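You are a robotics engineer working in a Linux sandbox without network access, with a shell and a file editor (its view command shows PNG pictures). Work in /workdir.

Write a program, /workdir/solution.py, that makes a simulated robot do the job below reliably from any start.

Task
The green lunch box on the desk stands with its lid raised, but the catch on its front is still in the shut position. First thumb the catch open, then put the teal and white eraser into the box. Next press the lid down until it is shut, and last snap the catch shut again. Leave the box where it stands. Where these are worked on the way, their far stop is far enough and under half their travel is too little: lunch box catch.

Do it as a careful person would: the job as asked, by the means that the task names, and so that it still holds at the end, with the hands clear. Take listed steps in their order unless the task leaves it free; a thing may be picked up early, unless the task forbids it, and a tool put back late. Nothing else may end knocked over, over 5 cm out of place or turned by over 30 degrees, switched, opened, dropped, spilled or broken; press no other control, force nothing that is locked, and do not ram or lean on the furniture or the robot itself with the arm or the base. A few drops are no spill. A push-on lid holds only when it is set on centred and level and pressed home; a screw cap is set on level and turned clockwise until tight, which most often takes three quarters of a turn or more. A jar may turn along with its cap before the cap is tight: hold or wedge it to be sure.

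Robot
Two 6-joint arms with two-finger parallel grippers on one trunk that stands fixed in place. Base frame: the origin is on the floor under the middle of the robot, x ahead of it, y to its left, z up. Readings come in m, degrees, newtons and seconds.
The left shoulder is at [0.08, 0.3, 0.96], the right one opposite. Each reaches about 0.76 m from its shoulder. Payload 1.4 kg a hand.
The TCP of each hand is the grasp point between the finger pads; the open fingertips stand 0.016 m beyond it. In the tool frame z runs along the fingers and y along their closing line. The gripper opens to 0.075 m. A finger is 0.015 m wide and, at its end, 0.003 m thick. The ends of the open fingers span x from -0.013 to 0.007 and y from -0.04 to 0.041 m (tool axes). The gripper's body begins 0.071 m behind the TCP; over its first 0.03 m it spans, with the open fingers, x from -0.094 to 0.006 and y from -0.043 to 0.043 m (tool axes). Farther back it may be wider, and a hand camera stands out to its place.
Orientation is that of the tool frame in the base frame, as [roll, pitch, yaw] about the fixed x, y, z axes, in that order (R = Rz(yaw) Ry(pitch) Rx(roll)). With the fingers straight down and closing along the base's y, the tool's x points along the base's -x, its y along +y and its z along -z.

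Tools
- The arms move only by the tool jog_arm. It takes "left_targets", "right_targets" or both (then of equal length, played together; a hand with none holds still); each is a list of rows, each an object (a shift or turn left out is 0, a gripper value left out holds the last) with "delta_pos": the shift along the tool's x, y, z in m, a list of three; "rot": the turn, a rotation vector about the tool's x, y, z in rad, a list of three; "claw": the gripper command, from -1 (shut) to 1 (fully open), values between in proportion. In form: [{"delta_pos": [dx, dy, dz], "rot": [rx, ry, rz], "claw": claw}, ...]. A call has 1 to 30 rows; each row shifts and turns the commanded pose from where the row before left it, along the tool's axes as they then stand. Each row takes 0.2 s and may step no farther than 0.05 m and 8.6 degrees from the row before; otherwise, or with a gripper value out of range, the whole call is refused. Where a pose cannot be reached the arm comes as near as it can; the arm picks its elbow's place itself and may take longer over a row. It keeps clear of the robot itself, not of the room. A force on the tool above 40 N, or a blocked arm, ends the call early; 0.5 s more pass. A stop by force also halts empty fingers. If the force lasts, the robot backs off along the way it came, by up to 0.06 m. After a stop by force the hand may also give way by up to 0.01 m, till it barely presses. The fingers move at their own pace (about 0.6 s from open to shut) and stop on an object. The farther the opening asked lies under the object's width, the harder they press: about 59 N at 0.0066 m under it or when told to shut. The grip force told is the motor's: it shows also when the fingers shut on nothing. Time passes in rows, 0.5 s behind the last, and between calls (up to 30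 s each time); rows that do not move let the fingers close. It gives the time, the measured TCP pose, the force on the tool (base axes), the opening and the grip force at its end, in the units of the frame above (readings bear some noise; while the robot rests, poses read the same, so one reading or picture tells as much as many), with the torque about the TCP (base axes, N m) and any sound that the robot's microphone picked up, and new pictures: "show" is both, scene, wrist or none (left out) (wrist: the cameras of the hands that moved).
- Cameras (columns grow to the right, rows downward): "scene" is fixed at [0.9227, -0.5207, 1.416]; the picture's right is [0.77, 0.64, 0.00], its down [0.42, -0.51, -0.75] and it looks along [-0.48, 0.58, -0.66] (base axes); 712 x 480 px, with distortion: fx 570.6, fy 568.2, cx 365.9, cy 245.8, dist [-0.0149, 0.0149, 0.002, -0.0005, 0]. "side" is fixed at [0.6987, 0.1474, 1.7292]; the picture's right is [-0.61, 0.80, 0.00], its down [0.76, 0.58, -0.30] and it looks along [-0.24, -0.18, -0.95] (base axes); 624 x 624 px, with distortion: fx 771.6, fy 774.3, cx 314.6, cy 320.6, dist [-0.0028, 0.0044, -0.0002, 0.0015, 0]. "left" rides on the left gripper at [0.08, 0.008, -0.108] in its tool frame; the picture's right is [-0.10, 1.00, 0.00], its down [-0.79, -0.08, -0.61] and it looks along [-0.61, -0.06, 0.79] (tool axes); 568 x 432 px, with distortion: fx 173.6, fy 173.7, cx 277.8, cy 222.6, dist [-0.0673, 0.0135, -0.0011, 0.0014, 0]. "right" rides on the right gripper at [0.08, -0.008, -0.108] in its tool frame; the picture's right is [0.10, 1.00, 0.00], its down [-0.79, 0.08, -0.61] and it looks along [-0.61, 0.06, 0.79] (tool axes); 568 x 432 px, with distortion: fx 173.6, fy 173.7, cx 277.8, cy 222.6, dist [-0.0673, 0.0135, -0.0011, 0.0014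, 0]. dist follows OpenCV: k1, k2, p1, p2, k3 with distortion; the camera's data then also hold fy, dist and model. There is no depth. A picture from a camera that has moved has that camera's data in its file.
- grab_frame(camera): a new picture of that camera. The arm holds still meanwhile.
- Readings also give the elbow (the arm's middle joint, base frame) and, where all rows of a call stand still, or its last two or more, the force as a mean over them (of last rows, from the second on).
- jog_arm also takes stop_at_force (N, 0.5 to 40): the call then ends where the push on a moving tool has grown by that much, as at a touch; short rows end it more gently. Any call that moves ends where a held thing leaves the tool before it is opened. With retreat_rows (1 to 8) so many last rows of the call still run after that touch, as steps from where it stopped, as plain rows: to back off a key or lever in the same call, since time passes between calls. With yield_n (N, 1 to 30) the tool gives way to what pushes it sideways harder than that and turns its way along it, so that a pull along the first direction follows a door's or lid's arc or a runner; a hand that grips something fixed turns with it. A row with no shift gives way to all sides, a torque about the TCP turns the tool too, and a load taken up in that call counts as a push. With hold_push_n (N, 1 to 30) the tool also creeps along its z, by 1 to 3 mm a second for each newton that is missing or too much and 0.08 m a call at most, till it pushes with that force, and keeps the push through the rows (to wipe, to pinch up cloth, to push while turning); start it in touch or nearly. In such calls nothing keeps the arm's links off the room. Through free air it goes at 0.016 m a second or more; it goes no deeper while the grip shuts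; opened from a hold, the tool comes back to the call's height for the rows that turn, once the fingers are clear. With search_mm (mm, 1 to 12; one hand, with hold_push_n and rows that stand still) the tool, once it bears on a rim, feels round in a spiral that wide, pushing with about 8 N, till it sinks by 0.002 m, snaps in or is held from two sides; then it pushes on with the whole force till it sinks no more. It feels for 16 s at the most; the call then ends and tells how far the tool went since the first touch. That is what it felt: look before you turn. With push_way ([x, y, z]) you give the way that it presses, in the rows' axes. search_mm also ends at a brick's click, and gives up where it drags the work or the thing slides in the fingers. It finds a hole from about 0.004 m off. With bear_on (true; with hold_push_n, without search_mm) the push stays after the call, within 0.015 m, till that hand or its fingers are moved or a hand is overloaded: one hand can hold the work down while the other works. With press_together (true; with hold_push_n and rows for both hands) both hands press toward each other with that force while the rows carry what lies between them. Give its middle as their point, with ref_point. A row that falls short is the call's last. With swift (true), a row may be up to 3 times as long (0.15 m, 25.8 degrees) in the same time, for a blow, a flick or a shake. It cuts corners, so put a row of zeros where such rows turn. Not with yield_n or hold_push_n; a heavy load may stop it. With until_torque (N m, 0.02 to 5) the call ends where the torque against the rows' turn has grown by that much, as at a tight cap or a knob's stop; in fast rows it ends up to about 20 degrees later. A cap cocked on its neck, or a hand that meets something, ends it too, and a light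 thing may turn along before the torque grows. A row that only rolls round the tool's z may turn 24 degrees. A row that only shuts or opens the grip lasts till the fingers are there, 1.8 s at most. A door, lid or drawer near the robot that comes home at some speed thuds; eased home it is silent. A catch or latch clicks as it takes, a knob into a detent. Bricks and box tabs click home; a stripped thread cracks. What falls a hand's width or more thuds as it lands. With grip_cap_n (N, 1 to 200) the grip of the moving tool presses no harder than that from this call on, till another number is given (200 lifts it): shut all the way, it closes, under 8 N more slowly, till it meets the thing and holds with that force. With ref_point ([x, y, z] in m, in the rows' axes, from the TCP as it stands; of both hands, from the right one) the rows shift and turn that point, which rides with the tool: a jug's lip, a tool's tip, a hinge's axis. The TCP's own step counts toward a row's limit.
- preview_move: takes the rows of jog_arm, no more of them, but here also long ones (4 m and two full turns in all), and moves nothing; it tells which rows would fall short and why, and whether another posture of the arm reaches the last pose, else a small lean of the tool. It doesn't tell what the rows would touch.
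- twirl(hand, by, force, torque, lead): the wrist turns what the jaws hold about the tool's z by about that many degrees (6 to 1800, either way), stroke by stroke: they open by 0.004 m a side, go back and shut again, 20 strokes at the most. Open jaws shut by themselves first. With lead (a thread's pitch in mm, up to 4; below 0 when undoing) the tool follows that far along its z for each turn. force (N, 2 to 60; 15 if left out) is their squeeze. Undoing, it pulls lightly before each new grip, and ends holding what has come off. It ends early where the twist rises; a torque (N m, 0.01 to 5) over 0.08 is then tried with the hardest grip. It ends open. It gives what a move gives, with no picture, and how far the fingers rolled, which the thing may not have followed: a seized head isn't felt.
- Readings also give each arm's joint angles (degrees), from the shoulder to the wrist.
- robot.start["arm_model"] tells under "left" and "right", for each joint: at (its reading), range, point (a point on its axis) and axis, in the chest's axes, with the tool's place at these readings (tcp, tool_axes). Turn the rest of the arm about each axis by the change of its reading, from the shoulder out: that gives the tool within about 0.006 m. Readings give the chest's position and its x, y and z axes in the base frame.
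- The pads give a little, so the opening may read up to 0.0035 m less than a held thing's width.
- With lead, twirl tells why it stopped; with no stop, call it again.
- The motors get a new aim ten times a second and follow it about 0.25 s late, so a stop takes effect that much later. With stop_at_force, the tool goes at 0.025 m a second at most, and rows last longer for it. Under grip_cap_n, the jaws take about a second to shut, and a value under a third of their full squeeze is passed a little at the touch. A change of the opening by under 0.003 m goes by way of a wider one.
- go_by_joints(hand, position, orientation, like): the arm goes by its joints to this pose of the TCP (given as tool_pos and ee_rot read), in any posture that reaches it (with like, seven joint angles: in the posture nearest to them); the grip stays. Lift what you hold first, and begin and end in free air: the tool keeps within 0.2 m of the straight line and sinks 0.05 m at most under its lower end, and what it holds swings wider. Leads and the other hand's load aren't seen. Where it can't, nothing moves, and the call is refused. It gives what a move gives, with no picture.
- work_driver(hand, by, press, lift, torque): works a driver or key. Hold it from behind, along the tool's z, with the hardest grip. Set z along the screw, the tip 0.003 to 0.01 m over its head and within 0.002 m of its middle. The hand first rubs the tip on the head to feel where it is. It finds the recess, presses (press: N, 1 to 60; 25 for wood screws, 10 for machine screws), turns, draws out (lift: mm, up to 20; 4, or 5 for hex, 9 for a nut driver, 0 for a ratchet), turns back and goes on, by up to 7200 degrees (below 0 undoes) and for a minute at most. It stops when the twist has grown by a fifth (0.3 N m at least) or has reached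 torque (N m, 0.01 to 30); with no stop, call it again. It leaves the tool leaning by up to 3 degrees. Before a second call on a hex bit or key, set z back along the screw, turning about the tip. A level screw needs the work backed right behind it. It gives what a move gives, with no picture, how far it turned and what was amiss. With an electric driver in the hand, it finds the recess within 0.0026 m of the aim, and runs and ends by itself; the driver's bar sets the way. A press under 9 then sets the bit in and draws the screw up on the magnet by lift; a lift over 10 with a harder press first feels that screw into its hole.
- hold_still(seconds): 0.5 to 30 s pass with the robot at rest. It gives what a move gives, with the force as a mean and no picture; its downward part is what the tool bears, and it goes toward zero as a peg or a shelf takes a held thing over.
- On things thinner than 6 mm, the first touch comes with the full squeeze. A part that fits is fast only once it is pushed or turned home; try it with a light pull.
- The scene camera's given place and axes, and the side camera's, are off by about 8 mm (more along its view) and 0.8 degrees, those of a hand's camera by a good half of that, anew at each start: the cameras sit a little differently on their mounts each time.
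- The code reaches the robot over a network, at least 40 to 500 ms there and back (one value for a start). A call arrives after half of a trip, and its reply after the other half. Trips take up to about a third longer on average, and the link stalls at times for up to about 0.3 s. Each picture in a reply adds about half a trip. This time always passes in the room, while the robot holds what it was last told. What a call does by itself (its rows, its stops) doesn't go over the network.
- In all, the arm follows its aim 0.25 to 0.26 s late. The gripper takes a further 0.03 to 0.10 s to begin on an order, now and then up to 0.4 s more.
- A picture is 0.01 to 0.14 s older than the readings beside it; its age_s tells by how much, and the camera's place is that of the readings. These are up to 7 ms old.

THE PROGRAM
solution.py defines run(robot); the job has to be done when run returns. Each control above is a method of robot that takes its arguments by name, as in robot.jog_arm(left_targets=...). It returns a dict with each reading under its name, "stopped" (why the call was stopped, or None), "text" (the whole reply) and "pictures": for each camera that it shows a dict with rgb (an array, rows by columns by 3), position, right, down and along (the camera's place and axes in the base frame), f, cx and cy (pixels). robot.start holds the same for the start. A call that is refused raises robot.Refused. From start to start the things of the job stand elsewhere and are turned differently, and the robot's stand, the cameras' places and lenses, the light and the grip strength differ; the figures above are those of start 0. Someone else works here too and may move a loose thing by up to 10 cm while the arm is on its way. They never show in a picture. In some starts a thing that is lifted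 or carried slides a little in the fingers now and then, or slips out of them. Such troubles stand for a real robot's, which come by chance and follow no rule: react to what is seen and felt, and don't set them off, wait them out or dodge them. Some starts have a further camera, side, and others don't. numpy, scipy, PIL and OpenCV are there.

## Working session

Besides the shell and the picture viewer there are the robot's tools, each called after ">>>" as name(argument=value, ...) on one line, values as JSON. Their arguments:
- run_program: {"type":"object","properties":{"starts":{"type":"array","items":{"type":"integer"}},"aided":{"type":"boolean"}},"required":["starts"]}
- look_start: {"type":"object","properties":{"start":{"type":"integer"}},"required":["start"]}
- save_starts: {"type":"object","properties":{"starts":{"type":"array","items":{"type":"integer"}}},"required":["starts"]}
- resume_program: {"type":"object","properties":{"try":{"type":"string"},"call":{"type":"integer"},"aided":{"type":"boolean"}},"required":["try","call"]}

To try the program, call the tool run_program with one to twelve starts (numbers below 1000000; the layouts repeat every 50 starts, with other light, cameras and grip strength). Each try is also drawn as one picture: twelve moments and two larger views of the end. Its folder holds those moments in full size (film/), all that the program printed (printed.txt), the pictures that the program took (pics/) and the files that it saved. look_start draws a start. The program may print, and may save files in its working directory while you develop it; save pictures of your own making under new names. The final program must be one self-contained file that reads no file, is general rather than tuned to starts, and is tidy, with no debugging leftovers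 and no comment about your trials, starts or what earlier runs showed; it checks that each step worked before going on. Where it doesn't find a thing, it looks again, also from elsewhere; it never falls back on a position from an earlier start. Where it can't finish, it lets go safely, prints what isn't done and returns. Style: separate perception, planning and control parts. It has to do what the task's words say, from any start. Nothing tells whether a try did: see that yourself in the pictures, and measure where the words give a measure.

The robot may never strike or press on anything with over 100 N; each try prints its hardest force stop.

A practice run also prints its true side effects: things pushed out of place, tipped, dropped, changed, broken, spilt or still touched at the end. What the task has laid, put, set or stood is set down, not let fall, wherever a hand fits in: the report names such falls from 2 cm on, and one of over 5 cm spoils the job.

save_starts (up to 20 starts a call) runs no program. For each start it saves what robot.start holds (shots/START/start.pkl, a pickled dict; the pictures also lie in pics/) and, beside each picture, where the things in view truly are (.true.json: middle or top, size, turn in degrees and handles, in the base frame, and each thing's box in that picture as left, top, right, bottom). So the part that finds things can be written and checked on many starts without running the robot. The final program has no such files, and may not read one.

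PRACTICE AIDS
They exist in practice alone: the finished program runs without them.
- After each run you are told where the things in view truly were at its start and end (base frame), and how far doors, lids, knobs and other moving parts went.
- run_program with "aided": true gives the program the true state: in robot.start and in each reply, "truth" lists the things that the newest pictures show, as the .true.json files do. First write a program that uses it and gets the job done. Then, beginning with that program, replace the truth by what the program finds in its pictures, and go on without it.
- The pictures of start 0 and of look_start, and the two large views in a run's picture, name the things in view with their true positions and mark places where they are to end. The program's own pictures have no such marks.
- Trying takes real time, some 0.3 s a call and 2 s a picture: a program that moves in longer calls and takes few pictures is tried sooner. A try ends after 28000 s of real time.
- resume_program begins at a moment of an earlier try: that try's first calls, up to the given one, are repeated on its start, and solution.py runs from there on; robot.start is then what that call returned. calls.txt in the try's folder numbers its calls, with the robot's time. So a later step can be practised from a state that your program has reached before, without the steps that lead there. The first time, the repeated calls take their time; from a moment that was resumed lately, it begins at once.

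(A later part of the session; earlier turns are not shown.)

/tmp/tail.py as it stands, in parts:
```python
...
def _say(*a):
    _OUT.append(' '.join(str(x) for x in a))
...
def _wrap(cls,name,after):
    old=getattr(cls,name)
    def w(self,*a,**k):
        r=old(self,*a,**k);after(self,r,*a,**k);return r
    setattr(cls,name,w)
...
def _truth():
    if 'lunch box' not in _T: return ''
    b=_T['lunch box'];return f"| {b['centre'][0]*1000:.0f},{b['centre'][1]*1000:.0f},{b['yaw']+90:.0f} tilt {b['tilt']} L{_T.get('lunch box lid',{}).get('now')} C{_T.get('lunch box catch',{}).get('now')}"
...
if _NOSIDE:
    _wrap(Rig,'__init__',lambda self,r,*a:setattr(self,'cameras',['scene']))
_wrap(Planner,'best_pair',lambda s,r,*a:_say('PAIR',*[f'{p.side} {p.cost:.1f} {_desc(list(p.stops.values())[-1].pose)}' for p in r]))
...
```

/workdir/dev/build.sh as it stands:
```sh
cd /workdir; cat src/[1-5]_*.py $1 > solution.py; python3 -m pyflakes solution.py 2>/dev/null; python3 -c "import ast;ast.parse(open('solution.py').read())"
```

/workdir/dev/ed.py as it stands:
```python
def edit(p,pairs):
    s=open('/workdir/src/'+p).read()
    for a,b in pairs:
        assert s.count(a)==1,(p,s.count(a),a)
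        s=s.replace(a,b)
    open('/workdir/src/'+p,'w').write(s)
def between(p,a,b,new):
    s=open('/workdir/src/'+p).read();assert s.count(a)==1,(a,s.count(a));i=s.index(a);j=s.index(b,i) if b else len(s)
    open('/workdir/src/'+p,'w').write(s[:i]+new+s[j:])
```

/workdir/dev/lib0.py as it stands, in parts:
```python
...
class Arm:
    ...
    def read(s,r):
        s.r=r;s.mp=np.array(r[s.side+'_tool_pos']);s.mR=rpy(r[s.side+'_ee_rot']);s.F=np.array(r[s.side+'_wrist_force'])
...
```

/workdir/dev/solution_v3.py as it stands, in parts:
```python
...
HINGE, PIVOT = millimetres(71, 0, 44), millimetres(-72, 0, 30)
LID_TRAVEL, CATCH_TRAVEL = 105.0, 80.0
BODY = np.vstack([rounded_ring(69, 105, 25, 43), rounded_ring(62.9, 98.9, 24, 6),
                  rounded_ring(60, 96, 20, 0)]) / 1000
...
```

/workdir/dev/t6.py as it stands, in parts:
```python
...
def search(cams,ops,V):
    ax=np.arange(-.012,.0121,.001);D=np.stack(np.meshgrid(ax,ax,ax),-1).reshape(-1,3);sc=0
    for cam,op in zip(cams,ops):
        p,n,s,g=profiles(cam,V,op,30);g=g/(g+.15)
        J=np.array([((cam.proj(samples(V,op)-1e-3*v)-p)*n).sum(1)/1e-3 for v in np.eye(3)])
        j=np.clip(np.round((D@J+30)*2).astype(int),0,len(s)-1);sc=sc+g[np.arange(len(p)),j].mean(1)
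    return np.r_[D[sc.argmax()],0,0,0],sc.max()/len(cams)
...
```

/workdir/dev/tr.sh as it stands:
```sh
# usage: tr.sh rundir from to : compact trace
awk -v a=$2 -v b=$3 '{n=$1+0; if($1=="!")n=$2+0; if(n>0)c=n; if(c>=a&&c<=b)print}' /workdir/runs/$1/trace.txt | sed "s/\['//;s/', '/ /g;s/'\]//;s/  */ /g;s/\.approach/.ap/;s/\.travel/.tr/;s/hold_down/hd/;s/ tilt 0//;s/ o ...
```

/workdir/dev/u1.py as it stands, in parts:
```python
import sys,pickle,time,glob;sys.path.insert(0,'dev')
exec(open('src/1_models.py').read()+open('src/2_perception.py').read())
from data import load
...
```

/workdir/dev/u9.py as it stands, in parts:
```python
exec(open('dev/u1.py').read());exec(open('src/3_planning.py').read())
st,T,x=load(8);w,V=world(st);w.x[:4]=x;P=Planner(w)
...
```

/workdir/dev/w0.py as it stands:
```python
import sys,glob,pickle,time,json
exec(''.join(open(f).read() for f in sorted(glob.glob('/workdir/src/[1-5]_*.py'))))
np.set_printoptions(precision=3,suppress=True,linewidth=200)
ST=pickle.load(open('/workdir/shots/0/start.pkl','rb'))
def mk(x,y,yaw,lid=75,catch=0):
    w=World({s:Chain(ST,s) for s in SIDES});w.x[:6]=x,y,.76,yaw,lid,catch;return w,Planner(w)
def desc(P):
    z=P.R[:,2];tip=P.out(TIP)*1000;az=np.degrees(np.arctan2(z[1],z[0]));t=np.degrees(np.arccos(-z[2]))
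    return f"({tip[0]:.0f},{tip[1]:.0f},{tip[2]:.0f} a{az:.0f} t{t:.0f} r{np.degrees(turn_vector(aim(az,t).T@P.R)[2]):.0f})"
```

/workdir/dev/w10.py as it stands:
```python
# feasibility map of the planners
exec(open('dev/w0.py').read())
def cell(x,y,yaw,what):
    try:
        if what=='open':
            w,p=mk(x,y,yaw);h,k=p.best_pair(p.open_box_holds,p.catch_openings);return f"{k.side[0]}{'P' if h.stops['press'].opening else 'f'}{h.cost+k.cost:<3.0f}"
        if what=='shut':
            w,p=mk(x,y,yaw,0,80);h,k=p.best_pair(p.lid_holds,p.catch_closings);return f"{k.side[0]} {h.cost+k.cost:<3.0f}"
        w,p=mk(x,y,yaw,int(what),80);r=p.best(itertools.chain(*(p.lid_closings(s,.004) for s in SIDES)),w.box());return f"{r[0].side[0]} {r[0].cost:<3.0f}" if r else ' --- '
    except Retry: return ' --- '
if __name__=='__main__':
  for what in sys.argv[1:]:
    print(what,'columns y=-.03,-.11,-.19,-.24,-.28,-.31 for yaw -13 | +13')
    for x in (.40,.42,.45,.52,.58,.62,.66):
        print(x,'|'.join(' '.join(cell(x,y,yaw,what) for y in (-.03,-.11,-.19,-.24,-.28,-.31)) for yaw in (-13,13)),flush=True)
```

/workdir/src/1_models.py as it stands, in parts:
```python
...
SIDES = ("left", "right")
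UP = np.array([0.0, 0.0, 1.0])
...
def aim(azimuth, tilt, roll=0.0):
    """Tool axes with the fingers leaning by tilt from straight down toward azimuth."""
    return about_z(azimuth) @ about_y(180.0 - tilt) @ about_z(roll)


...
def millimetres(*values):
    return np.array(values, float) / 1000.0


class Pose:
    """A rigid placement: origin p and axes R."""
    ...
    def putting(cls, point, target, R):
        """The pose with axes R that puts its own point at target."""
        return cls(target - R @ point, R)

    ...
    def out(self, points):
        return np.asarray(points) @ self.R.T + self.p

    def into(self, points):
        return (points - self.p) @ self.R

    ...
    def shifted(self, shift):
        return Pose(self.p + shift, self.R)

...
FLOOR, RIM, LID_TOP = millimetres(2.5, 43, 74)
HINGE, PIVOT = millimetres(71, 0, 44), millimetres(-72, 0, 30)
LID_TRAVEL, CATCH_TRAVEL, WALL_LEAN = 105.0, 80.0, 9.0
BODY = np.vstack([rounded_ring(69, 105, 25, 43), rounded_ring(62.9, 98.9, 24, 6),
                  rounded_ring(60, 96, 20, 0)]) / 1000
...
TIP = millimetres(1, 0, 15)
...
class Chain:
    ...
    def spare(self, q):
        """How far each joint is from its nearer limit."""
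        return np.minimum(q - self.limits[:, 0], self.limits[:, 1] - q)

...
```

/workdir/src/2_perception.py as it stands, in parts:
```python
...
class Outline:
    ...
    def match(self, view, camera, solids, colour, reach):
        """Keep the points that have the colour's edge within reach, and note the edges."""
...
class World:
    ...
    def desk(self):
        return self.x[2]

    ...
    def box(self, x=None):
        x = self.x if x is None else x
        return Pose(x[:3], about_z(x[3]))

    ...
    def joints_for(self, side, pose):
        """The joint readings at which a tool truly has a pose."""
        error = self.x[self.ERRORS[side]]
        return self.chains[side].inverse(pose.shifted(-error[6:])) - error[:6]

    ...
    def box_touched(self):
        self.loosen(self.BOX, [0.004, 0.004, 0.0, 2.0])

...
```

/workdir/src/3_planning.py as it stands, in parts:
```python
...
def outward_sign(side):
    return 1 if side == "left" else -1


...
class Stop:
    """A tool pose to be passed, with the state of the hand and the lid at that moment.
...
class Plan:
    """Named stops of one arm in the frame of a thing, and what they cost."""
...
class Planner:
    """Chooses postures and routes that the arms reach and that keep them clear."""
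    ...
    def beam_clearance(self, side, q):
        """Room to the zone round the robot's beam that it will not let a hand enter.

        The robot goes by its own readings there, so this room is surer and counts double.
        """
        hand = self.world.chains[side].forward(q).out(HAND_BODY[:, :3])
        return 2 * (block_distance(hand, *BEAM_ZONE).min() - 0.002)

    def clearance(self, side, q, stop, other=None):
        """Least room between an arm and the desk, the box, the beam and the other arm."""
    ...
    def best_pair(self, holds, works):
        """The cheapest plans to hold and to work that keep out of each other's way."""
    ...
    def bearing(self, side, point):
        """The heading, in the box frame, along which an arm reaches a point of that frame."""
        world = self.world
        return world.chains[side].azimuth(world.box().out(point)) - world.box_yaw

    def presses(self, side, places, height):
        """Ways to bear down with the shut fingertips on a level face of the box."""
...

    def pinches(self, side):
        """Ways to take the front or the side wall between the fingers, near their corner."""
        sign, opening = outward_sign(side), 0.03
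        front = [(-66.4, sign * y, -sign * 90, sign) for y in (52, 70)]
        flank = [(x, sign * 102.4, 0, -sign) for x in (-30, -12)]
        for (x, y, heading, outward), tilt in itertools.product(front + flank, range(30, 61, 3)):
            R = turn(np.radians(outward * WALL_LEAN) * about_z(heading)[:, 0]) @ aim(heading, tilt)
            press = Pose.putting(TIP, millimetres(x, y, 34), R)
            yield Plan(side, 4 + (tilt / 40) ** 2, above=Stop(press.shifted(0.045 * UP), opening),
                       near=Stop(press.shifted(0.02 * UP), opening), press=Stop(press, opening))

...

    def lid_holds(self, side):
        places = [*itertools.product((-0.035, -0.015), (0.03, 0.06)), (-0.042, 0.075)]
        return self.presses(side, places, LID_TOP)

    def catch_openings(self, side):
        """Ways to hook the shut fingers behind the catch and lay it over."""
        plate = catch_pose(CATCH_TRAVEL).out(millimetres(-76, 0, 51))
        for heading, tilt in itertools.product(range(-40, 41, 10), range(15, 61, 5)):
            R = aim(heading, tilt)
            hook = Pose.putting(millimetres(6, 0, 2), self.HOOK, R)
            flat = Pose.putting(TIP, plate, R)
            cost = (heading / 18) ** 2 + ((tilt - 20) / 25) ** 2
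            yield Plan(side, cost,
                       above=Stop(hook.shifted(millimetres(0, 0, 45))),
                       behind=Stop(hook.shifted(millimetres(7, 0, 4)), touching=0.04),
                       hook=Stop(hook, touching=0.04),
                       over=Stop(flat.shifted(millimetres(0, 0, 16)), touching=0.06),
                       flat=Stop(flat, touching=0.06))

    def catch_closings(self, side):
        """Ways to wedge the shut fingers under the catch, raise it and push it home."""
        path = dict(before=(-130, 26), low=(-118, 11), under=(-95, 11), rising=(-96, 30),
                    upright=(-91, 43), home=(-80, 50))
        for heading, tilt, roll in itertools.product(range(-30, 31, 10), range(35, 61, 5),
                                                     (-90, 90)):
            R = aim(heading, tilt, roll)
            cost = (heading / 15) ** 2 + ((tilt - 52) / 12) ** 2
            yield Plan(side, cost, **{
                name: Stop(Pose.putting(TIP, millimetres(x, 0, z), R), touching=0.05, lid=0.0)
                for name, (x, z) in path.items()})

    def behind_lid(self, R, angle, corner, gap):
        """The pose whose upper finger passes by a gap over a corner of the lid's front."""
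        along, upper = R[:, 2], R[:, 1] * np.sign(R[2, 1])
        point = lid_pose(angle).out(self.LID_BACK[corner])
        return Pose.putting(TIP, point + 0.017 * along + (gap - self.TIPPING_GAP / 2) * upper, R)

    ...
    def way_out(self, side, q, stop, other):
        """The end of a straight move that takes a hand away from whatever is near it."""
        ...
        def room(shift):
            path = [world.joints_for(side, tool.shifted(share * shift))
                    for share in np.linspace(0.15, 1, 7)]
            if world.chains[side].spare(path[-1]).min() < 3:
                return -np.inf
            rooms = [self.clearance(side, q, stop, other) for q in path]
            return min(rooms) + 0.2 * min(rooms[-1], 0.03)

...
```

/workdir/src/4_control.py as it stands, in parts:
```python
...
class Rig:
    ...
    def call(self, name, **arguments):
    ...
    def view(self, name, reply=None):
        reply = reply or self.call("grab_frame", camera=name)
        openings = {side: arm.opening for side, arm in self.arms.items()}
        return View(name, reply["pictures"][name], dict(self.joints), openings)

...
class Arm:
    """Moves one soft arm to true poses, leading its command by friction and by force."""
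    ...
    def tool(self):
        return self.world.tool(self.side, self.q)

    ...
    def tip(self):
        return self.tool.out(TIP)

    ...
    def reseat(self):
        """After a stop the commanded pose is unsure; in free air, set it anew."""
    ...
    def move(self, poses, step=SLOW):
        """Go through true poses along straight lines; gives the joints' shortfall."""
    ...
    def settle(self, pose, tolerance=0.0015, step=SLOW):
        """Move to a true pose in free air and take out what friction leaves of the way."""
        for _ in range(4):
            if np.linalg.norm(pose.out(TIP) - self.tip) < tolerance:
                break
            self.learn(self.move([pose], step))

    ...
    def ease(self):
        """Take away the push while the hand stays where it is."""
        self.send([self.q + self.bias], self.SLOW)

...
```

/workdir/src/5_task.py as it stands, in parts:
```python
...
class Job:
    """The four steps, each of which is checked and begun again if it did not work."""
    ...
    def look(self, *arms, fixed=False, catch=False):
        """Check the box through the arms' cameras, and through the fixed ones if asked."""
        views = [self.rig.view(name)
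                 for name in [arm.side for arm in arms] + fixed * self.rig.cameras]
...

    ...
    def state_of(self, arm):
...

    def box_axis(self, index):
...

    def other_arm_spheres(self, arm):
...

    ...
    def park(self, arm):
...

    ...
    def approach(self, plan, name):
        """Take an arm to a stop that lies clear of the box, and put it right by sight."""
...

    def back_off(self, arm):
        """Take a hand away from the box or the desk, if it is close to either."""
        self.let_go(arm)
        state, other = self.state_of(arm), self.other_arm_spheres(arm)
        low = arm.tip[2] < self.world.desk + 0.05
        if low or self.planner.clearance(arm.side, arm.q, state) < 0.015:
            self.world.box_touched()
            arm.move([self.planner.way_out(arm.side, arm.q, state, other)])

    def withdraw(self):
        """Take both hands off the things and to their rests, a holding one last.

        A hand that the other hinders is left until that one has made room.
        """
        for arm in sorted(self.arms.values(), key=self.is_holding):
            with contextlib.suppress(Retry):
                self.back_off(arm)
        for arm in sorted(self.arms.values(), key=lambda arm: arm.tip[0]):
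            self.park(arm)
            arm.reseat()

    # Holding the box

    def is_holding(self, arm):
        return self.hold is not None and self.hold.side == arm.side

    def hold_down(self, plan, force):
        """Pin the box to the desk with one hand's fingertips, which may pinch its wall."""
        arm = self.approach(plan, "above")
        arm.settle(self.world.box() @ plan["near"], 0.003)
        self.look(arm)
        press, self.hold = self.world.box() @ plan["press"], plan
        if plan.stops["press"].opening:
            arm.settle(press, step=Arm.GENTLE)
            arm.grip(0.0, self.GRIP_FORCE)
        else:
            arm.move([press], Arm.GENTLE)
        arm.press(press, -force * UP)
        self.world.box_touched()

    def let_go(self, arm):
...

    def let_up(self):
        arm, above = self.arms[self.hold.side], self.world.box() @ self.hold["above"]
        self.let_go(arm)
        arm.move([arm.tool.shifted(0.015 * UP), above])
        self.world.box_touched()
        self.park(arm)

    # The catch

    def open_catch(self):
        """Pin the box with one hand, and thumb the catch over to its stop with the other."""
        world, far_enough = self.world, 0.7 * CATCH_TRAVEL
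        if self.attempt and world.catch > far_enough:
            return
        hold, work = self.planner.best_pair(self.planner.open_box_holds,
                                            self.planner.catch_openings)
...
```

View /workdir/runs/034_start44/film.png

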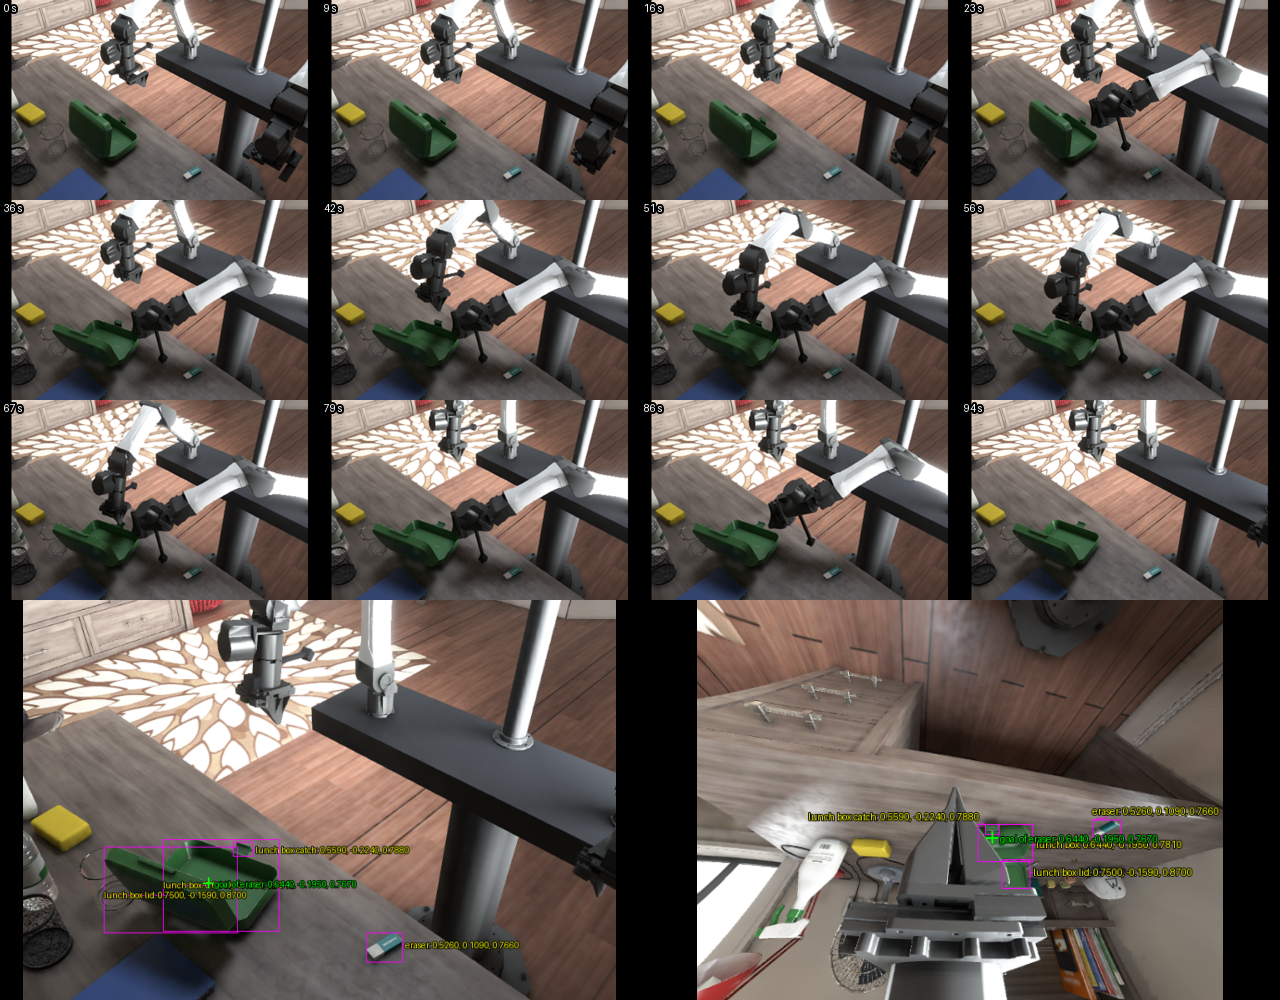

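```bash
cd /workdir; cat > dev/only1.py <<'E'
_wrap(Job,'__init__',lambda self,r,*a:setattr(self,'steps',self.steps[:1]))
def _rims(self,side):
    sign=outward_sign(side)
    for x,swing,tilt,roll in itertools.product((-.025,-.01),(-15,0,15),(60,66,72),(-90,90)):
        point=np.array([x,sign*.1035,RIM]);R=aim(self.bearing(side,point)-sign*swing,tilt,roll)
        press=Pose.putting(millimetres(4,0,-6),point+.006*UP,R)
        yield Plan(side,(swing/25)**2+((tilt-70)/10)**2+((x+.01)/.02)**2,above=Stop(press.shifted(.04*UP)),near=Stop(press.shifted(.02*UP)),press=Stop(press,touching=.06))
Planner.open_box_holds=_rims
_co=Planner.catch_openings
def _co2(self,side):
    for p in _co(self,side):
        if abs(-p['hook'].R[2,2]-np.cos(np.radians(_TILT)))<.01: yield p
Planner.catch_openings=_co2
def _open(self):
    world=self.world
    hold,work=self.planner.best_pair(self.planner.open_box_holds,self.planner.catch_openings)
    self.hold_down(hold,_PIN)
    arm=self.approach(work,'above')
    arm.settle(world.box()@work['behind'].shifted(.012*UP),.003);self.look(arm);box=world.box()
    arm.settle(box@work['behind'],step=Arm.GENTLE);hook=box@work['hook']
    pull=-np.cos(np.radians(_DIP))*self.box_axis(0)-np.sin(np.radians(_DIP))*UP
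    arm.move([hook],Arm.GENTLE)
    for force in (3,4,5,6,7.5,9):
        arm.press(hook,force*pull,Arm.GENTLE);self.rig.call('grab_frame',camera='scene');_say('   f',force,_truth())
        drawn=(hook.out(TIP)-arm.tip)@self.box_axis(0);on_rim=box.into(arm.tip)[2]<RIM+.0045
        if drawn>(.006 if on_rim else .012): break
    arm.move([box@work['over'],box@work['flat']],Arm.GENTLE);self.rig.call('grab_frame',camera='scene');_say('   flat',_truth())
    arm.press(box@work['flat'],-1.5*UP,Arm.GENTLE);arm.move([box@work['over'],box@work['above']]);world.box_touched()
    self.look(arm,fixed=True,catch=True);self.park(arm);self.let_up()
Job.open_catch=_open
_TILT,_DIP,_PIN=50,45,6
E
cat dev/dbg.py dev/only1.py > /tmp/tail.py; sh dev/build.sh /tmp/tail.py
```

```text
(no output)
```

>>> run_program(starts=[44,46], aided=true)

```text
start 44: the program ran to its end; ended at 88 s after 57 calls; force stops 0; side effects: none; picture: runs/035_start44/film.png
truly, at the start (base frame, m): lunch box catch middle [0.549, -0.219, 0.807], turned to 0.0 degrees (shut 0.0, open 80.0); eraser middle [0.526, 0.109, 0.766], turned -12.0 degrees; lunch box middle [0.627, -0.217, 0.781], turned -88.0 degrees; lunch box lid middle [0.701, -0.215, 0.881], turned to 75.0 degrees (shut 0.0, open 105.0); coin middle [0.75, 0.2, 0.761], turned -90.0 degrees; tumbler middle [0.78, -0.32, 0.806], turned -90.0 degrees; toy car middle [0.798, 0.34, 0.773], turned -70.0 degrees; front wheel middle [0.805, 0.32, 0.766], turned to 0.0 degrees (shut 0.0, open 360.0)
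truly, at the end (base frame, m): lunch box catch middle [0.536, -0.219, 0.787], turned to 80.0 degrees (shut 0.0, open 80.0); eraser middle [0.526, 0.109, 0.766], turned -12.0 degrees; lunch box middle [0.625, -0.217, 0.781], turned -89.0 degrees; lunch box lid middle [0.737, -0.215, 0.87], turned to 105.0 degrees (shut 0.0, open 105.0)
truly, parts that move: lunch box catch turns from 0 (shut) to 80 (open) degrees: 0 at the start, 0 to 80 on the way, 80 at the end; lunch box lid turns from 0 (shut) to 105 (open) degrees: 75 at the start, 75 to 105 on the way, 105 at the end; front wheel turns from 0 (shut) to 360 (open) degrees: 0 at the start, 0 to 0 on the way, 0 at the end
Done: the eraser is in the lunch box, and lid and catch are shut.
sounds [] calls 57 real 159

start 46: the program ran to its end; ended at 86 s after 52 calls; force stops 0; side effects: none; picture: runs/035_start46/film.png
truly, at the start (base frame, m): lunch box catch middle [0.54, -0.284, 0.807], turned to 0.0 degrees (shut 0.0, open 80.0); eraser middle [0.691, 0.085, 0.766], turned -70.0 degrees; lunch box middle [0.618, -0.274, 0.781], turned -83.0 degrees; lunch box lid middle [0.691, -0.265, 0.881], turned to 75.0 degrees (shut 0.0, open 105.0); coin middle [0.75, 0.2, 0.761], turned -90.0 degrees; tumbler middle [0.78, -0.32, 0.806], turned -90.0 degrees; rear wheel middle [0.782, 0.36, 0.766], turned to 0.0 degrees (shut 0.0, open 360.0); toy car middle [0.789, 0.34, 0.773], turned -70.0 degrees; front wheel middle [0.796, 0.32, 0.766], turned to 0.0 degrees (shut 0.0, open 360.0)
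truly, at the end (base frame, m): lunch box catch middle [0.528, -0.285, 0.787], turned to 80.0 degrees (shut 0.0, open 80.0); eraser middle [0.691, 0.085, 0.766], turned -70.0 degrees; lunch box middle [0.617, -0.274, 0.781], turned -83.0 degrees; lunch box lid middle [0.728, -0.26, 0.87], turned to 105.0 degrees (shut 0.0, open 105.0)
truly, parts that move: lunch box catch turns from 0 (shut) to 80 (open) degrees: 0 at the start, 0 to 80 on the way, 80 at the end; lunch box lid turns from 0 (shut) to 105 (open) degrees: 75 at the start, 75 to 105 on the way, 105 at the end; rear wheel turns from 0 (shut) to 360 (open) degrees: 0 at the start, 0 to 0 on the way, 0 at the end; front wheel turns from 0 (shut) to 360 (open) degrees: 0 at the start, 0 to 0 on the way, 0 at the end
Done: the eraser is in the lunch box, and lid and catch are shut.
sounds [] calls 52 real 150
```

```bash
cd /workdir; sh dev/build.sh; for s in 44 46; do sh dev/tr.sh 035_start$s 8 60 | cut -c1-130; echo; done
```

```text
 8 BOX[0] True sc9 si8 le8/59 ri8/22 [27 20 1] [-18 19 3] 634,-218,2 L75.2 C2 | 627,-217,2 L75.0 C0.0
PAIR left 0.0 (8,93,43 a-38 t72 r-90) right 1.4 (-93,0,30 a0 t50 r0)
10 20s l _open.hd.ap (-6,92,96 a-38 t72 r-90) F [ 0 -1 0]
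 14 BOX[1] True le9 sc9 si8 [ 3 0 -6] 631,-218,2 L75.4 C2 | 627,-217,2 L75.0 C0.0
15 25s l _open.hd.ap (9,94,84 a-38 t72 r-90) F [0 0 0]
16 26s l _open.hd (5,93,59 a-39 t71 r-90) F [ 1 -1 0]
17 27s l _open.hd (8,94,64 a-38 t72 r-90) F [ 1 -1 0]
 18 BOX[2] True le8 [-2 -3 0] 632,-217,2 L75.7 C2 | 627,-217,2 L75.0 C0.0
19 30s l _open.hd (8,93,44 a-38 t72 r-90) F [0 0 0]
20 32s l _open.hd (7,93,41 a-38 t72 r-90) F [ 0 1 -5]
22 37s r _open.ap (-71,1,112 a0 t50 r-0) F [ 2 0 -3]
 26 BOX[3] True ri9 sc9 si8 [ 3 -2 -5] 631,-218,2 L75.6 C2 | 627,-217,2 L75.3 C0.0
27 42s r _open.ap (-57,0,100 a0 t50 r0) F [ 3 0 -2]
28 44s r _open (-51,0,71 a0 t50 r0) F [ 2 0 -2]
 29 BOX[4] True ri8 [0 3 0] 631,-220,2 L75.7 C2 | 627,-217,2 L75.4 C0.0
30 46s r _open (-48,-1,61 a-0 t50 r0) F [ 2 0 -3]
31 47s r _open (-51,-1,58 a-0 t50 r-0) F [0 0 0]
32 48s r _open (-57,-0,54 a-0 t50 r-0) F [-2 0 2]
33 50s r _open (-58,-1,52 a-0 t50 r-0) F [-3 0 -1]
 f 3 | 627,-217,2 L75.7 C0.6
35 52s r _open (-59,-0,52 a-0 t49 r-0) F [-3 0 -2]
 f 4 | 627,-217,2 L75.8 C1.1
37 53s r _open (-59,-0,52 a-0 t49 r-0) F [-4 0 -3]
 f 5 | 627,-217,2 L75.8 C0.9
39 55s r _open (-61,0,51 a-0 t49 r-0) F [-4 0 -4]
 f 6 | 627,-217,2 L77.0 C2.9
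41 56s r _open (-62,0,51 a-0 t49 r-0) F [-4 0 -5]
 f 7.5 | 626,-217,2 L102.8 C4.0
43 57s r _open (-62,0,51 a0 t49 r-0) F [-4 0 -5]
 f 9 | 626,-217,2 L102.8 C4.1
45 64s r _open (-90,-1,34 a-0 t51 r0) F [ 2 0 -3]
 flat | 625,-217,1 L104.6 C80.0
47 65s r _open (-90,-0,34 a0 t51 r0) F [ 0 0 -2]
48 68s r _open (-58,-1,98 a-0 t50 r0) F [-3 0 3]
 51 BOX[5] True ri9 sc7 si6 [1 0 0] 630,-218,1 L104.6 C79 | 625,-217,1 L105.0 C80.0
52 73s r _open.park (-302,-135,156 a4 t10 r0) F [ 0 0 -1]
54 78s l _open.let_up.let_go (9,93,45 a-38 t72 r-90) F [0 0 0]
55 80s l _open.let_up (7,93,77 a-38 t72 r-90) F [-2 2 0]
56 86s l _open.let_up.park (-285,583,156 a-5 t10 r1) F [ 0 0 -1]
>>> Done: the eraser is in the lunch box, and lid and catch are shut.

 8 BOX[0] True sc10 si9 le8/45 ri5/23 [-4 3 -2] [ 4 3 -1] 616,-279,8 L75.2 C0 | 618,-274,7 L75.0 C0.0
PAIR left 0.0 (5,90,43 a-50 t72 r-90) right 1.5 (-93,0,30 a0 t50 r0)
10 20s l _open.hd.ap (-10,90,96 a-50 t72 r-90) F [ 0 -1 0]
 14 BOX[1] True le9 sc10 si9 [14 -3 -5] 610,-275,7 L75.3 C0 | 618,-274,7 L75.0 C0.0
15 25s l _open.hd.ap (4,90,83 a-50 t72 r-90) F [-2 3 1]
16 27s l _open.hd (6,89,61 a-50 t72 r-90) F [-1 2 1]
 17 BOX[2] True le9 [-3 -2 1] 611,-273,7 L75.2 C0 | 618,-274,7 L75.0 C0.0
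18 29s l _open.hd (7,90,44 a-50 t72 r-90) F [-1 1 0]
19 32s l _open.hd (6,90,40 a-50 t72 r-90) F [ 0 0 -6]
21 36s r _open.ap (-70,-0,113 a-0 t50 r-0) F [0 0 1]
 25 BOX[3] True ri8 sc10 si9 [-6 -2 1] 616,-273,8 L75.4 C0 | 618,-274,7 L75.3 C0.0
26 42s r _open.ap (-59,-0,99 a-0 t50 r-0) F [ 1 0 -2]
27 44s r _open (-49,-0,72 a0 t50 r0) F [ 2 0 -2]
 28 BOX[4] True ri8 [0 0 0] 616,-273,8 L75.1 C0 | 618,-274,7 L75.5 C0.0
29 46s r _open (-51,-0,57 a0 t50 r0) F [ 2 0 -2]
30 48s r _open (-50,0,58 a-0 t50 r-0) F [-2 0 2]
31 49s r _open (-57,0,54 a0 t50 r0) F [-1 0 2]
32 51s r _open (-59,1,52 a0 t49 r0) F [-2 0 -2]
 f 3 | 618,-274,7 L75.7 C0.6
34 52s r _open (-59,1,52 a0 t49 r0) F [-2 0 -3]
 f 4 | 618,-274,7 L75.7 C0.9
36 54s r _open (-61,1,51 a0 t49 r0) F [-2 0 -4]
 f 5 | 618,-274,7 L75.8 C4.2
38 55s r _open (-79,2,37 a1 t44 r1) F [ 1 0 -6]
 f 6 | 617,-274,7 L84.9 C80.0
40 60s r _open (-90,0,34 a-0 t50 r-0) F [ 4 0 -4]
 flat | 617,-274,7 L105.0 C80.0
42 62s r _open (-90,0,34 a-0 t51 r-0) F [ 1 0 -3]
43 65s r _open (-57,-0,100 a-0 t50 r0) F [-1 0 2]
 46 BOX[5] True ri8 sc9 si7 [1 0 0] 616,-273,7 L104.5 C80 | 617,-274,7 L105.0 C80.0
47 70s r _open.park (-292,-50,157 a-2 t10 r0) F [0 0 0]
49 75s l _open.let_up.let_go (8,91,45 a-50 t73 r-90) F [ 0 -1 -1]
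50 77s l _open.let_up (5,91,76 a-50 t72 r-90) F [ 2 -3 -2]
51 83s l _open.let_up.park (-201,663,154 a-12 t10 r0) F [0 0 1]
>>> Done: the eraser is in the lunch box, and lid and catch are shut.
```

```bash
cd /workdir; python3 - <<'E'
import glob,re
rows=[]
for f in sorted(glob.glob('runs/0[123]*/trace.txt')):
    if f[5:8]<'017' or f[5:8]>'033': continue
    L=open(f).read().split('\n')
    pair=[l for l in L if l.startswith('PAIR')]
    if not pair: continue
    oc=[l for l in L if re.match(r'\d+ \d+s [lr] oc \(',l)]
    P=[(tuple(map(float,re.search(r'\((-?\d+),(-?\d+),(-?\d+)',l).groups())),[int(v) for v in re.search(r'F \[(.*?)\]',l)[1].split()]) for l in oc]
    i=next((k for k,(p,F) in enumerate(P) if p[0]<-70),None)
    if i is None: continue
    a,t=re.findall(r'a(-?\d+) t(\d+)',pair[0])[1]
    rows.append((int(t),f[5:-10],a,P[i-1],P[i][0],sum('Could not yet open' in l for l in L)))
for r in sorted(rows): print(*r)
E
```

```text
15 032_start43 -10 ((-62.0, -2.0, 48.0), [0, 0, 0]) (-71.0, -2.0, 48.0) 0
20 017_start28 -10 ((-70.0, -1.0, 48.0), [-1, 0, -2]) (-85.0, -3.0, 44.0) 0
20 023_start125 -10 ((-60.0, -1.0, 49.0), [0, 0, 1]) (-76.0, -2.0, 45.0) 0
30 017_start2 -10 ((-67.0, -2.0, 47.0), [-1, 0, -1]) (-89.0, 1.0, 33.0) 0
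35 022_start108 0 ((-61.0, -0.0, 50.0), [-3, 0, 0]) (-74.0, -4.0, 45.0) 0
35 022_start109 10 ((-69.0, -0.0, 46.0), [-2, 0, -1]) (-90.0, 1.0, 33.0) 0
35 023_start118 0 ((-67.0, 3.0, 49.0), [-1, 0, -2]) (-85.0, 4.0, 38.0) 0
40 017_start24 0 ((-61.0, 1.0, 51.0), [-3, 0, -1]) (-74.0, -6.0, 44.0) 0
40 019_start24 0 ((-62.0, 0.0, 51.0), [-3, 0, -3]) (-90.0, -13.0, 33.0) 0
40 019_start55 -10 ((-65.0, -1.0, 47.0), [-2, 0, -1]) (-90.0, 0.0, 34.0) 0
40 019_start74 0 ((-62.0, 1.0, 51.0), [-3, 0, -3]) (-91.0, -13.0, 33.0) 0
40 022_start101 10 ((-69.0, -0.0, 46.0), [-2, 0, -3]) (-91.0, 0.0, 34.0) 0
40 022_start104 10 ((-61.0, 3.0, 51.0), [-2, 0, -2]) (-83.0, -7.0, 38.0) 0
40 022_start24 0 ((-62.0, 1.0, 50.0), [-3, 0, -2]) (-89.0, -13.0, 33.0) 0
40 023_start114 -20 ((-68.0, -3.0, 47.0), [-2, 1, -2]) (-91.0, 0.0, 34.0) 0
40 023_start115 0 ((-70.0, -2.0, 47.0), [-1, 0, -3]) (-90.0, -1.0, 34.0) 0
40 023_start116 10 ((-66.0, 0.0, 47.0), [-3, 0, -2]) (-89.0, 1.0, 34.0) 0
40 023_start122 0 ((-63.0, -0.0, 50.0), [-3, 0, -3]) (-90.0, -9.0, 32.0) 0
45 017_start3 0 ((-70.0, -2.0, 45.0), [-1, 0, -3]) (-89.0, 2.0, 34.0) 0
45 019_start53 0 ((-67.0, -0.0, 46.0), [-2, 0, -3]) (-89.0, -0.0, 34.0) 0
45 019_start57 -10 ((-69.0, -3.0, 46.0), [-3, 0, -4]) (-90.0, -1.0, 33.0) 0
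45 019_start63 -20 ((-63.0, -4.0, 51.0), [-2, 1, -1]) (-82.0, 1.0, 39.0) 0
45 022_start112 0 ((-60.0, 0.0, 51.0), [-2, 0, -2]) (-83.0, -4.0, 31.0) 0
45 022_start3 0 ((-59.0, -1.0, 50.0), [-3, 0, -1]) (-77.0, -6.0, 39.0) 0
45 023_start119 -20 ((-62.0, -4.0, 49.0), [-3, 1, -1]) (-71.0, -4.0, 46.0) 0
45 023_start123 0 ((-68.0, 1.0, 45.0), [-3, 0, -3]) (-90.0, 2.0, 33.0) 0
45 026_start312 0 ((-60.0, 2.0, 51.0), [-3, -1, -1]) (-85.0, -3.0, 31.0) 0
50 017_start20 -30 ((-60.0, -4.0, 51.0), [-3, 1, -2]) (-75.0, -3.0, 44.0) 0
50 022_start100 10 ((-58.0, 3.0, 51.0), [-5, -1, -1]) (-82.0, -0.0, 29.0) 0
50 022_start106 -20 ((-60.0, -7.0, 51.0), [-3, 1, -1]) (-80.0, 1.0, 35.0) 0
50 023_start100 10 ((-59.0, 4.0, 51.0), [-5, -1, -1]) (-82.0, -0.0, 28.0) 0
55 017_start13 -30 ((-66.0, -6.0, 52.0), [-2, 0, -4]) (-85.0, 3.0, 29.0) 0
55 019_start61 -40 ((-63.0, -7.0, 52.0), [-1, 0, -2]) (-71.0, -8.0, 46.0) 0
55 019_start71 -20 ((-69.0, -4.0, 46.0), [0, 0, -2]) (-92.0, 1.0, 34.0) 0
55 022_start110 -20 ((-67.0, -5.0, 52.0), [-3, 0, -4]) (-84.0, -2.0, 29.0) 0
55 023_start117 -10 ((-67.0, -2.0, 47.0), [-1, 0, -1]) (-91.0, 0.0, 35.0) 0
```

```bash
cd /workdir && python3 - <<'E'
exec(open('dev/ed.py').read())
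edit('1_models.py',[("LID_TRAVEL, CATCH_TRAVEL, WALL_LEAN = 105.0, 80.0, 9.0\n","LID_TRAVEL, CATCH_TRAVEL = 105.0, 80.0\n")])
between('3_planning.py',"    def pinches(self, side):","    def lid_holds",'''    def rim_presses(self, side):
        """Ways to lay the shut fingers flat across the rim of the side wall."""
        sign, underside = outward_sign(side), millimetres(4, 0, -6)
        for x, swing, tilt, roll in itertools.product((-0.025, -0.01), (-30, -15, 0, 15),
                                                      (60, 66, 72, 76), (-90, 90)):
            point = np.array([x, sign * 0.1035, RIM + 0.005])
            R = aim(self.bearing(side, point) - sign * swing, tilt, roll)
            press = Pose.putting(underside, point, R)
            cost = 3 + (swing / 25) ** 2 + ((tilt - 70) / 10) ** 2 + (x / 0.03) ** 2
            yield Plan(side, cost, above=Stop(press.shifted(0.04 * UP)),
                       near=Stop(press.shifted(0.02 * UP)), press=Stop(press, touching=0.06))

    def open_box_holds(self, side):
        places = itertools.product((-0.025, -0.01, 0.01), (0.025, 0.045, 0.065))
        return itertools.chain(self.presses(side, places, FLOOR), self.rim_presses(side))

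''')
edit('3_planning.py',[('''        """Ways to hook the shut fingers behind the catch and lay it over."""
''','''        """Ways to hook the shut fingers behind the catch and lay it over.

        The fingers lean so that their pull also bears the box down on the desk.
        """
'''),("range(-40, 41, 10), range(15, 61, 5)","range(-40, 41, 10), range(35, 61, 5)"),("((tilt - 20) / 25) ** 2\n            yield Plan(side, cost,\n                       above=Stop(hook","((tilt - 45) / 12) ** 2\n            yield Plan(side, cost,\n                       above=Stop(hook")])
between('5_task.py',"    def back_off(self, arm):","    # The catch",'''    def back_off(self, arm):
        """Take a hand away from the box or the desk, if it is close to either."""
        state, other = self.state_of(arm), self.other_arm_spheres(arm)
        low = arm.tip[2] < self.world.desk + 0.05
        if low or self.planner.clearance(arm.side, arm.q, state) < 0.015:
            self.world.box_touched()
            with contextlib.suppress(Retry):
                arm.ease()
            arm.move([self.planner.way_out(arm.side, arm.q, state, other)])

    def withdraw(self):
        """Take both hands off the things and to their rests, a pressing one last.

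        A hand that the other hinders is left until that one has made room.
        """
        pressing, self.hold = self.hold and self.hold.side, None
        for arm in sorted(self.arms.values(), key=lambda arm: arm.side == pressing):
            with contextlib.suppress(Retry):
                self.back_off(arm)
        for arm in sorted(self.arms.values(), key=lambda arm: arm.tip[0]):
            self.park(arm)
            arm.reseat()

    def hold_down(self, plan, force):
        """Pin the box to the desk with one hand's fingers."""
        arm = self.approach(plan, "above")
        arm.settle(self.world.box() @ plan["near"], 0.003)
        self.look(arm)
        press, self.hold = self.world.box() @ plan["press"], plan
        arm.move([press], Arm.GENTLE)
        arm.press(press, -force * UP)
        self.world.box_touched()

    def let_up(self):
        plan, self.hold = self.hold, None
        arm = self.arms[plan.side]
        arm.ease()
        arm.move([arm.tool.shifted(0.015 * UP), self.world.box() @ plan["above"]])
        self.world.box_touched()
        self.park(arm)

''')
E
sed -i "s/'P' if h.stops\['press'\].opening else 'f'/'R' if h.stops['press'].touching else 'f'/" dev/w10.py
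cat > dev/w11.py <<'E'
exec(open('dev/w0.py').read())
path=dict(before=(-130,26),low=(-118,11),under=(-95,11),home=(-80,50))
for b in [(.412,-.092,8),(.40,-.11,-13),(.41,-.2,13)]:
    w,p=mk(*b,0,80);print(b)
    for side in SIDES:
      for tilt in (35,45,55):
        o=[]
        for h in range(-60,61,15):
          s=''
          for roll in (-90,90):
            R=aim(h,tilt,roll);why='+'
            for n,(x,z) in path.items():
                st=Stop(Pose.putting(TIP,millimetres(x,0,z),R),touching=.05,lid=0.);q=w.joints_for(side,w.box()@st.pose);sp=w.chains[side].spare(q)-p.LEAST_SPARE
                if sp.min()<0: why=str(sp.argmin());break
                if p.beam_clearance(side,q)<.002: why='B' if n!='before' else 'b';continue
                if p.clearance(side,q,st)<.002: why='C';break
            s+=why
          o.append(s)
        print(' ',side[0],tilt,*o)
E
OMP_NUM_THREADS=1 python3 dev/w11.py
```

```text
(0.412, -0.092, 8)
  l 35 CB CB 5B 5B 5b 5B 53 53 33
  l 45 BB BB 5B 5B 5B 5B 53 33 33
  l 55 CB BB 5B 5B 5B 52 53 33 33
  r 35 C5 C5 B5 b5 B2 22 22 22 2C
  r 45 B5 B5 B5 B5 B2 22 22 22 22
  r 55 C5 B5 B5 B5 22 22 22 22 22
(0.4, -0.11, -13)
  l 35 CB BB BB 5B 5B 5B 5B 5C 53
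  l 45 CB BB BB 5B 5B 5B 5B 53 53
  l 55 CB BB BB 5B 5B 5B 5B 53 33
  r 35 C5 B5 B5 B5 B5 B5 B2 22 22
  r 45 C5 B5 B5 B5 B5 B5 22 22 22
  r 55 35 B5 B5 B5 B5 B5 22 22 22
(0.41, -0.2, 13)
  l 35 CB 5B 5B 52 52 52 53 33 33
  l 45 BB 5B 5B 52 52 53 53 33 33
  l 55 BB 5B 5B 52 52 53 33 33 33
  r 35 C5 C5 22 22 22 22 22 52 5C
  r 45 B5 B5 22 22 22 22 22 52 5C
  r 55 B5 B5 22 23 23 32 32 52 5C
```

```bash
cd /workdir && python3 - <<'E'
exec(open('dev/ed.py').read())
between('3_planning.py',"    def catch_closings(self, side):","    def behind_lid",'''    def catch_closings(self, side):
        """Ways to wedge the shut fingers under the catch, raise it and push it home.

        Steep fingers need less room, but get less far under the lip and partly drag it up.
        """
        for heading, tilt, roll in itertools.product(range(-30, 31, 10), range(20, 61, 5),
                                                     (-90, 90)):
            R, steep = aim(heading, tilt, roll), max(50 - tilt, 0) / 30
            if abs(heading) <= tilt - 10:
                path = dict(before=(-130 + 10 * steep, 26 + 6 * steep), low=(-118 + 4 * steep, 11),
                            under=(-95 - 4 * steep, 11), rising=(-96, 30), upright=(-91, 43),
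                            home=(-80 - 5 * steep, 50))
                yield Plan(side, (heading / 15) ** 2 + ((tilt - 52) / 12) ** 2, **{
                    name: Stop(Pose.putting(TIP, millimetres(x, 0, z), R), touching=0.05, lid=0.0)
                    for name, (x, z) in path.items()})

''')
E
cat > dev/w12.py <<'E'
exec(open('dev/w0.py').read())
for b in [(.412,-.092,8),(.40,-.11,-13),(.40,-.11,13),(.41,-.2,13),(.40,-.2,0),(.40,-.03,13),(.42,-.28,-13)]:
    w,p=mk(*b,0,80);t=time.time()
    try: h,k=p.best_pair(p.lid_holds,p.catch_closings);print(b,h.side,round(h.cost,1),desc(h['press']),k.side,round(k.cost,1),desc(k['home']),f'{time.time()-t:.0f}s')
    except Retry: print(b,'none')
E
OMP_NUM_THREADS=1 python3 dev/w12.py
cat > dev/only3.py <<'E'
_wrap(Job,'__init__',lambda self,r,*a:setattr(self,'steps',self.steps[2:]))
_cc=Planner.catch_closings
Planner.catch_closings=lambda s,side:(p for p in _cc(s,side) if -p['home'].R[2,2]>np.cos(np.radians(21)))
E
cat dev/dbg.py dev/only3.py > /tmp/tail.py; sh dev/build.sh /tmp/tail.py; sed -n 100,104p runs/032_start43/calls.txt
```

```text
(0.412, -0.092, 8) right 2.3 (-15,-60,77 a45 t20 r0) left 4.9 (-83,0,50 a0 t30 r90) 17s
(0.4, -0.11, -13) left 1.2 (-15,60,77 a-48 t20 r0) right 9.5 (-84,0,50 a10 t25 r-90) 18s
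(0.4, -0.11, 13) left 4.4 (-15,60,79 a-92 t60 r-45) right 8.8 (-85,0,50 a-10 t20 r-90) 17s
(0.41, -0.2, 13) none
(0.4, -0.2, 0) left 4.5 (-42,75,77 a-85 t50 r-90) right 10.2 (-85,0,50 a0 t20 r-90) 10s
(0.4, -0.03, 13) left 0.8 (-15,60,77 a-54 t20 r-0) right 8.5 (-84,0,50 a10 t25 r90) 11s
(0.42, -0.28, -13) left 6.3 (-42,75,77 a-73 t70 r-90) right 7.2 (-83,0,50 a-10 t30 r-90) 9s
100 222.8 s grab_frame
101 229.4 s jog_arm
102 231.9 s hold_still
103 241.0 s jog_arm
104 245.1 s jog_arm
```

>>> resume_program(try="032_start43", call=102, aided=true)

```text
start 43: the program ran to its end; ended at 390 s after 76 calls; force stops 0; side effects: none; picture: runs/036_start43/film.png
truly, at the start (base frame, m): lunch box catch middle [0.338, -0.098, 0.807], turned to 0.0 degrees (shut 0.0, open 80.0); eraser middle [0.531, 0.085, 0.766], turned 175.0 degrees; lunch box middle [0.416, -0.088, 0.781], turned -83.0 degrees; lunch box lid middle [0.489, -0.079, 0.881], turned to 75.0 degrees (shut 0.0, open 105.0); toy car middle [0.604, 0.39, 0.773], turned -70.0 degrees; front wheel middle [0.611, 0.37, 0.766], turned to 0.0 degrees (shut 0.0, open 360.0); rear wheel middle [0.597, 0.41, 0.766], turned to 0.0 degrees (shut 0.0, open 360.0); coin middle [0.65, 0.25, 0.761], turned -90.0 degrees; tumbler middle [0.68, -0.27, 0.806], turned -90.0 degrees; letter block middle [0.714, 0.35, 0.777], turned -102.0 degrees; pencil middle [0.664, 0.09, 0.764], turned -8.0 degrees; coin middle [0.73, 0.25, 0.761], turned -90.0 degrees; sponge middle [0.67, -0.51, 0.778]; coin middle [0.74, 0.195, 0.761], turned -90.0 degrees; water bottle middle [0.78, -0.37, 0.866], turned -90.0 degrees; notebook middle [0.679, -0.05, 0.766], turned -86.0 degrees
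truly, at the end (base frame, m): lunch box catch middle [0.335, -0.103, 0.807], turned to 0.0 degrees (shut 0.0, open 80.0); eraser middle [0.409, -0.09, 0.77], turned 134.0 degrees; lunch box middle [0.412, -0.092, 0.781], turned -82.0 degrees; lunch box lid middle [0.409, -0.092, 0.827], turned to -0.0 degrees (shut 0.0, open 105.0); rear wheel middle [0.597, 0.41, 0.766], turned to 0.0 degrees (shut 0.0, open 360.0); toy car middle [0.604, 0.39, 0.773], turned -70.0 degrees; front wheel middle [0.611, 0.37, 0.766], turned to 0.0 degrees (shut 0.0, open 360.0); coin middle [0.65, 0.25, 0.761], turned -90.0 degrees; tumbler middle [0.68, -0.27, 0.806], turned -90.0 degrees; sponge middle [0.67, -0.51, 0.778]; letter block middle [0.714, 0.35, 0.777], turned -102.0 degrees; baseball cap middle [0.695, 0.537, 0.811], turned -65.0 degrees
truly, parts that move: lunch box catch turns from 0 (shut) to 80 (open) degrees: 0 at the start, 0 to 80 on the way, 0 at the end; lunch box lid turns from 0 (shut) to 105 (open) degrees: 75 at the start, -0 to 105 on the way, -0 at the end; front wheel turns from 0 (shut) to 360 (open) degrees: 0 at the start, 0 to 0 on the way, 0 at the end; rear wheel turns from 0 (shut) to 360 (open) degrees: 0 at the start, 0 to 0 on the way, 0 at the end
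Could not yet snap the catch shut: the fingers do not get under the catch.
Done: the eraser is in the lunch box, and lid and catch are shut.
sounds ['64click'] calls 76 real 252
```

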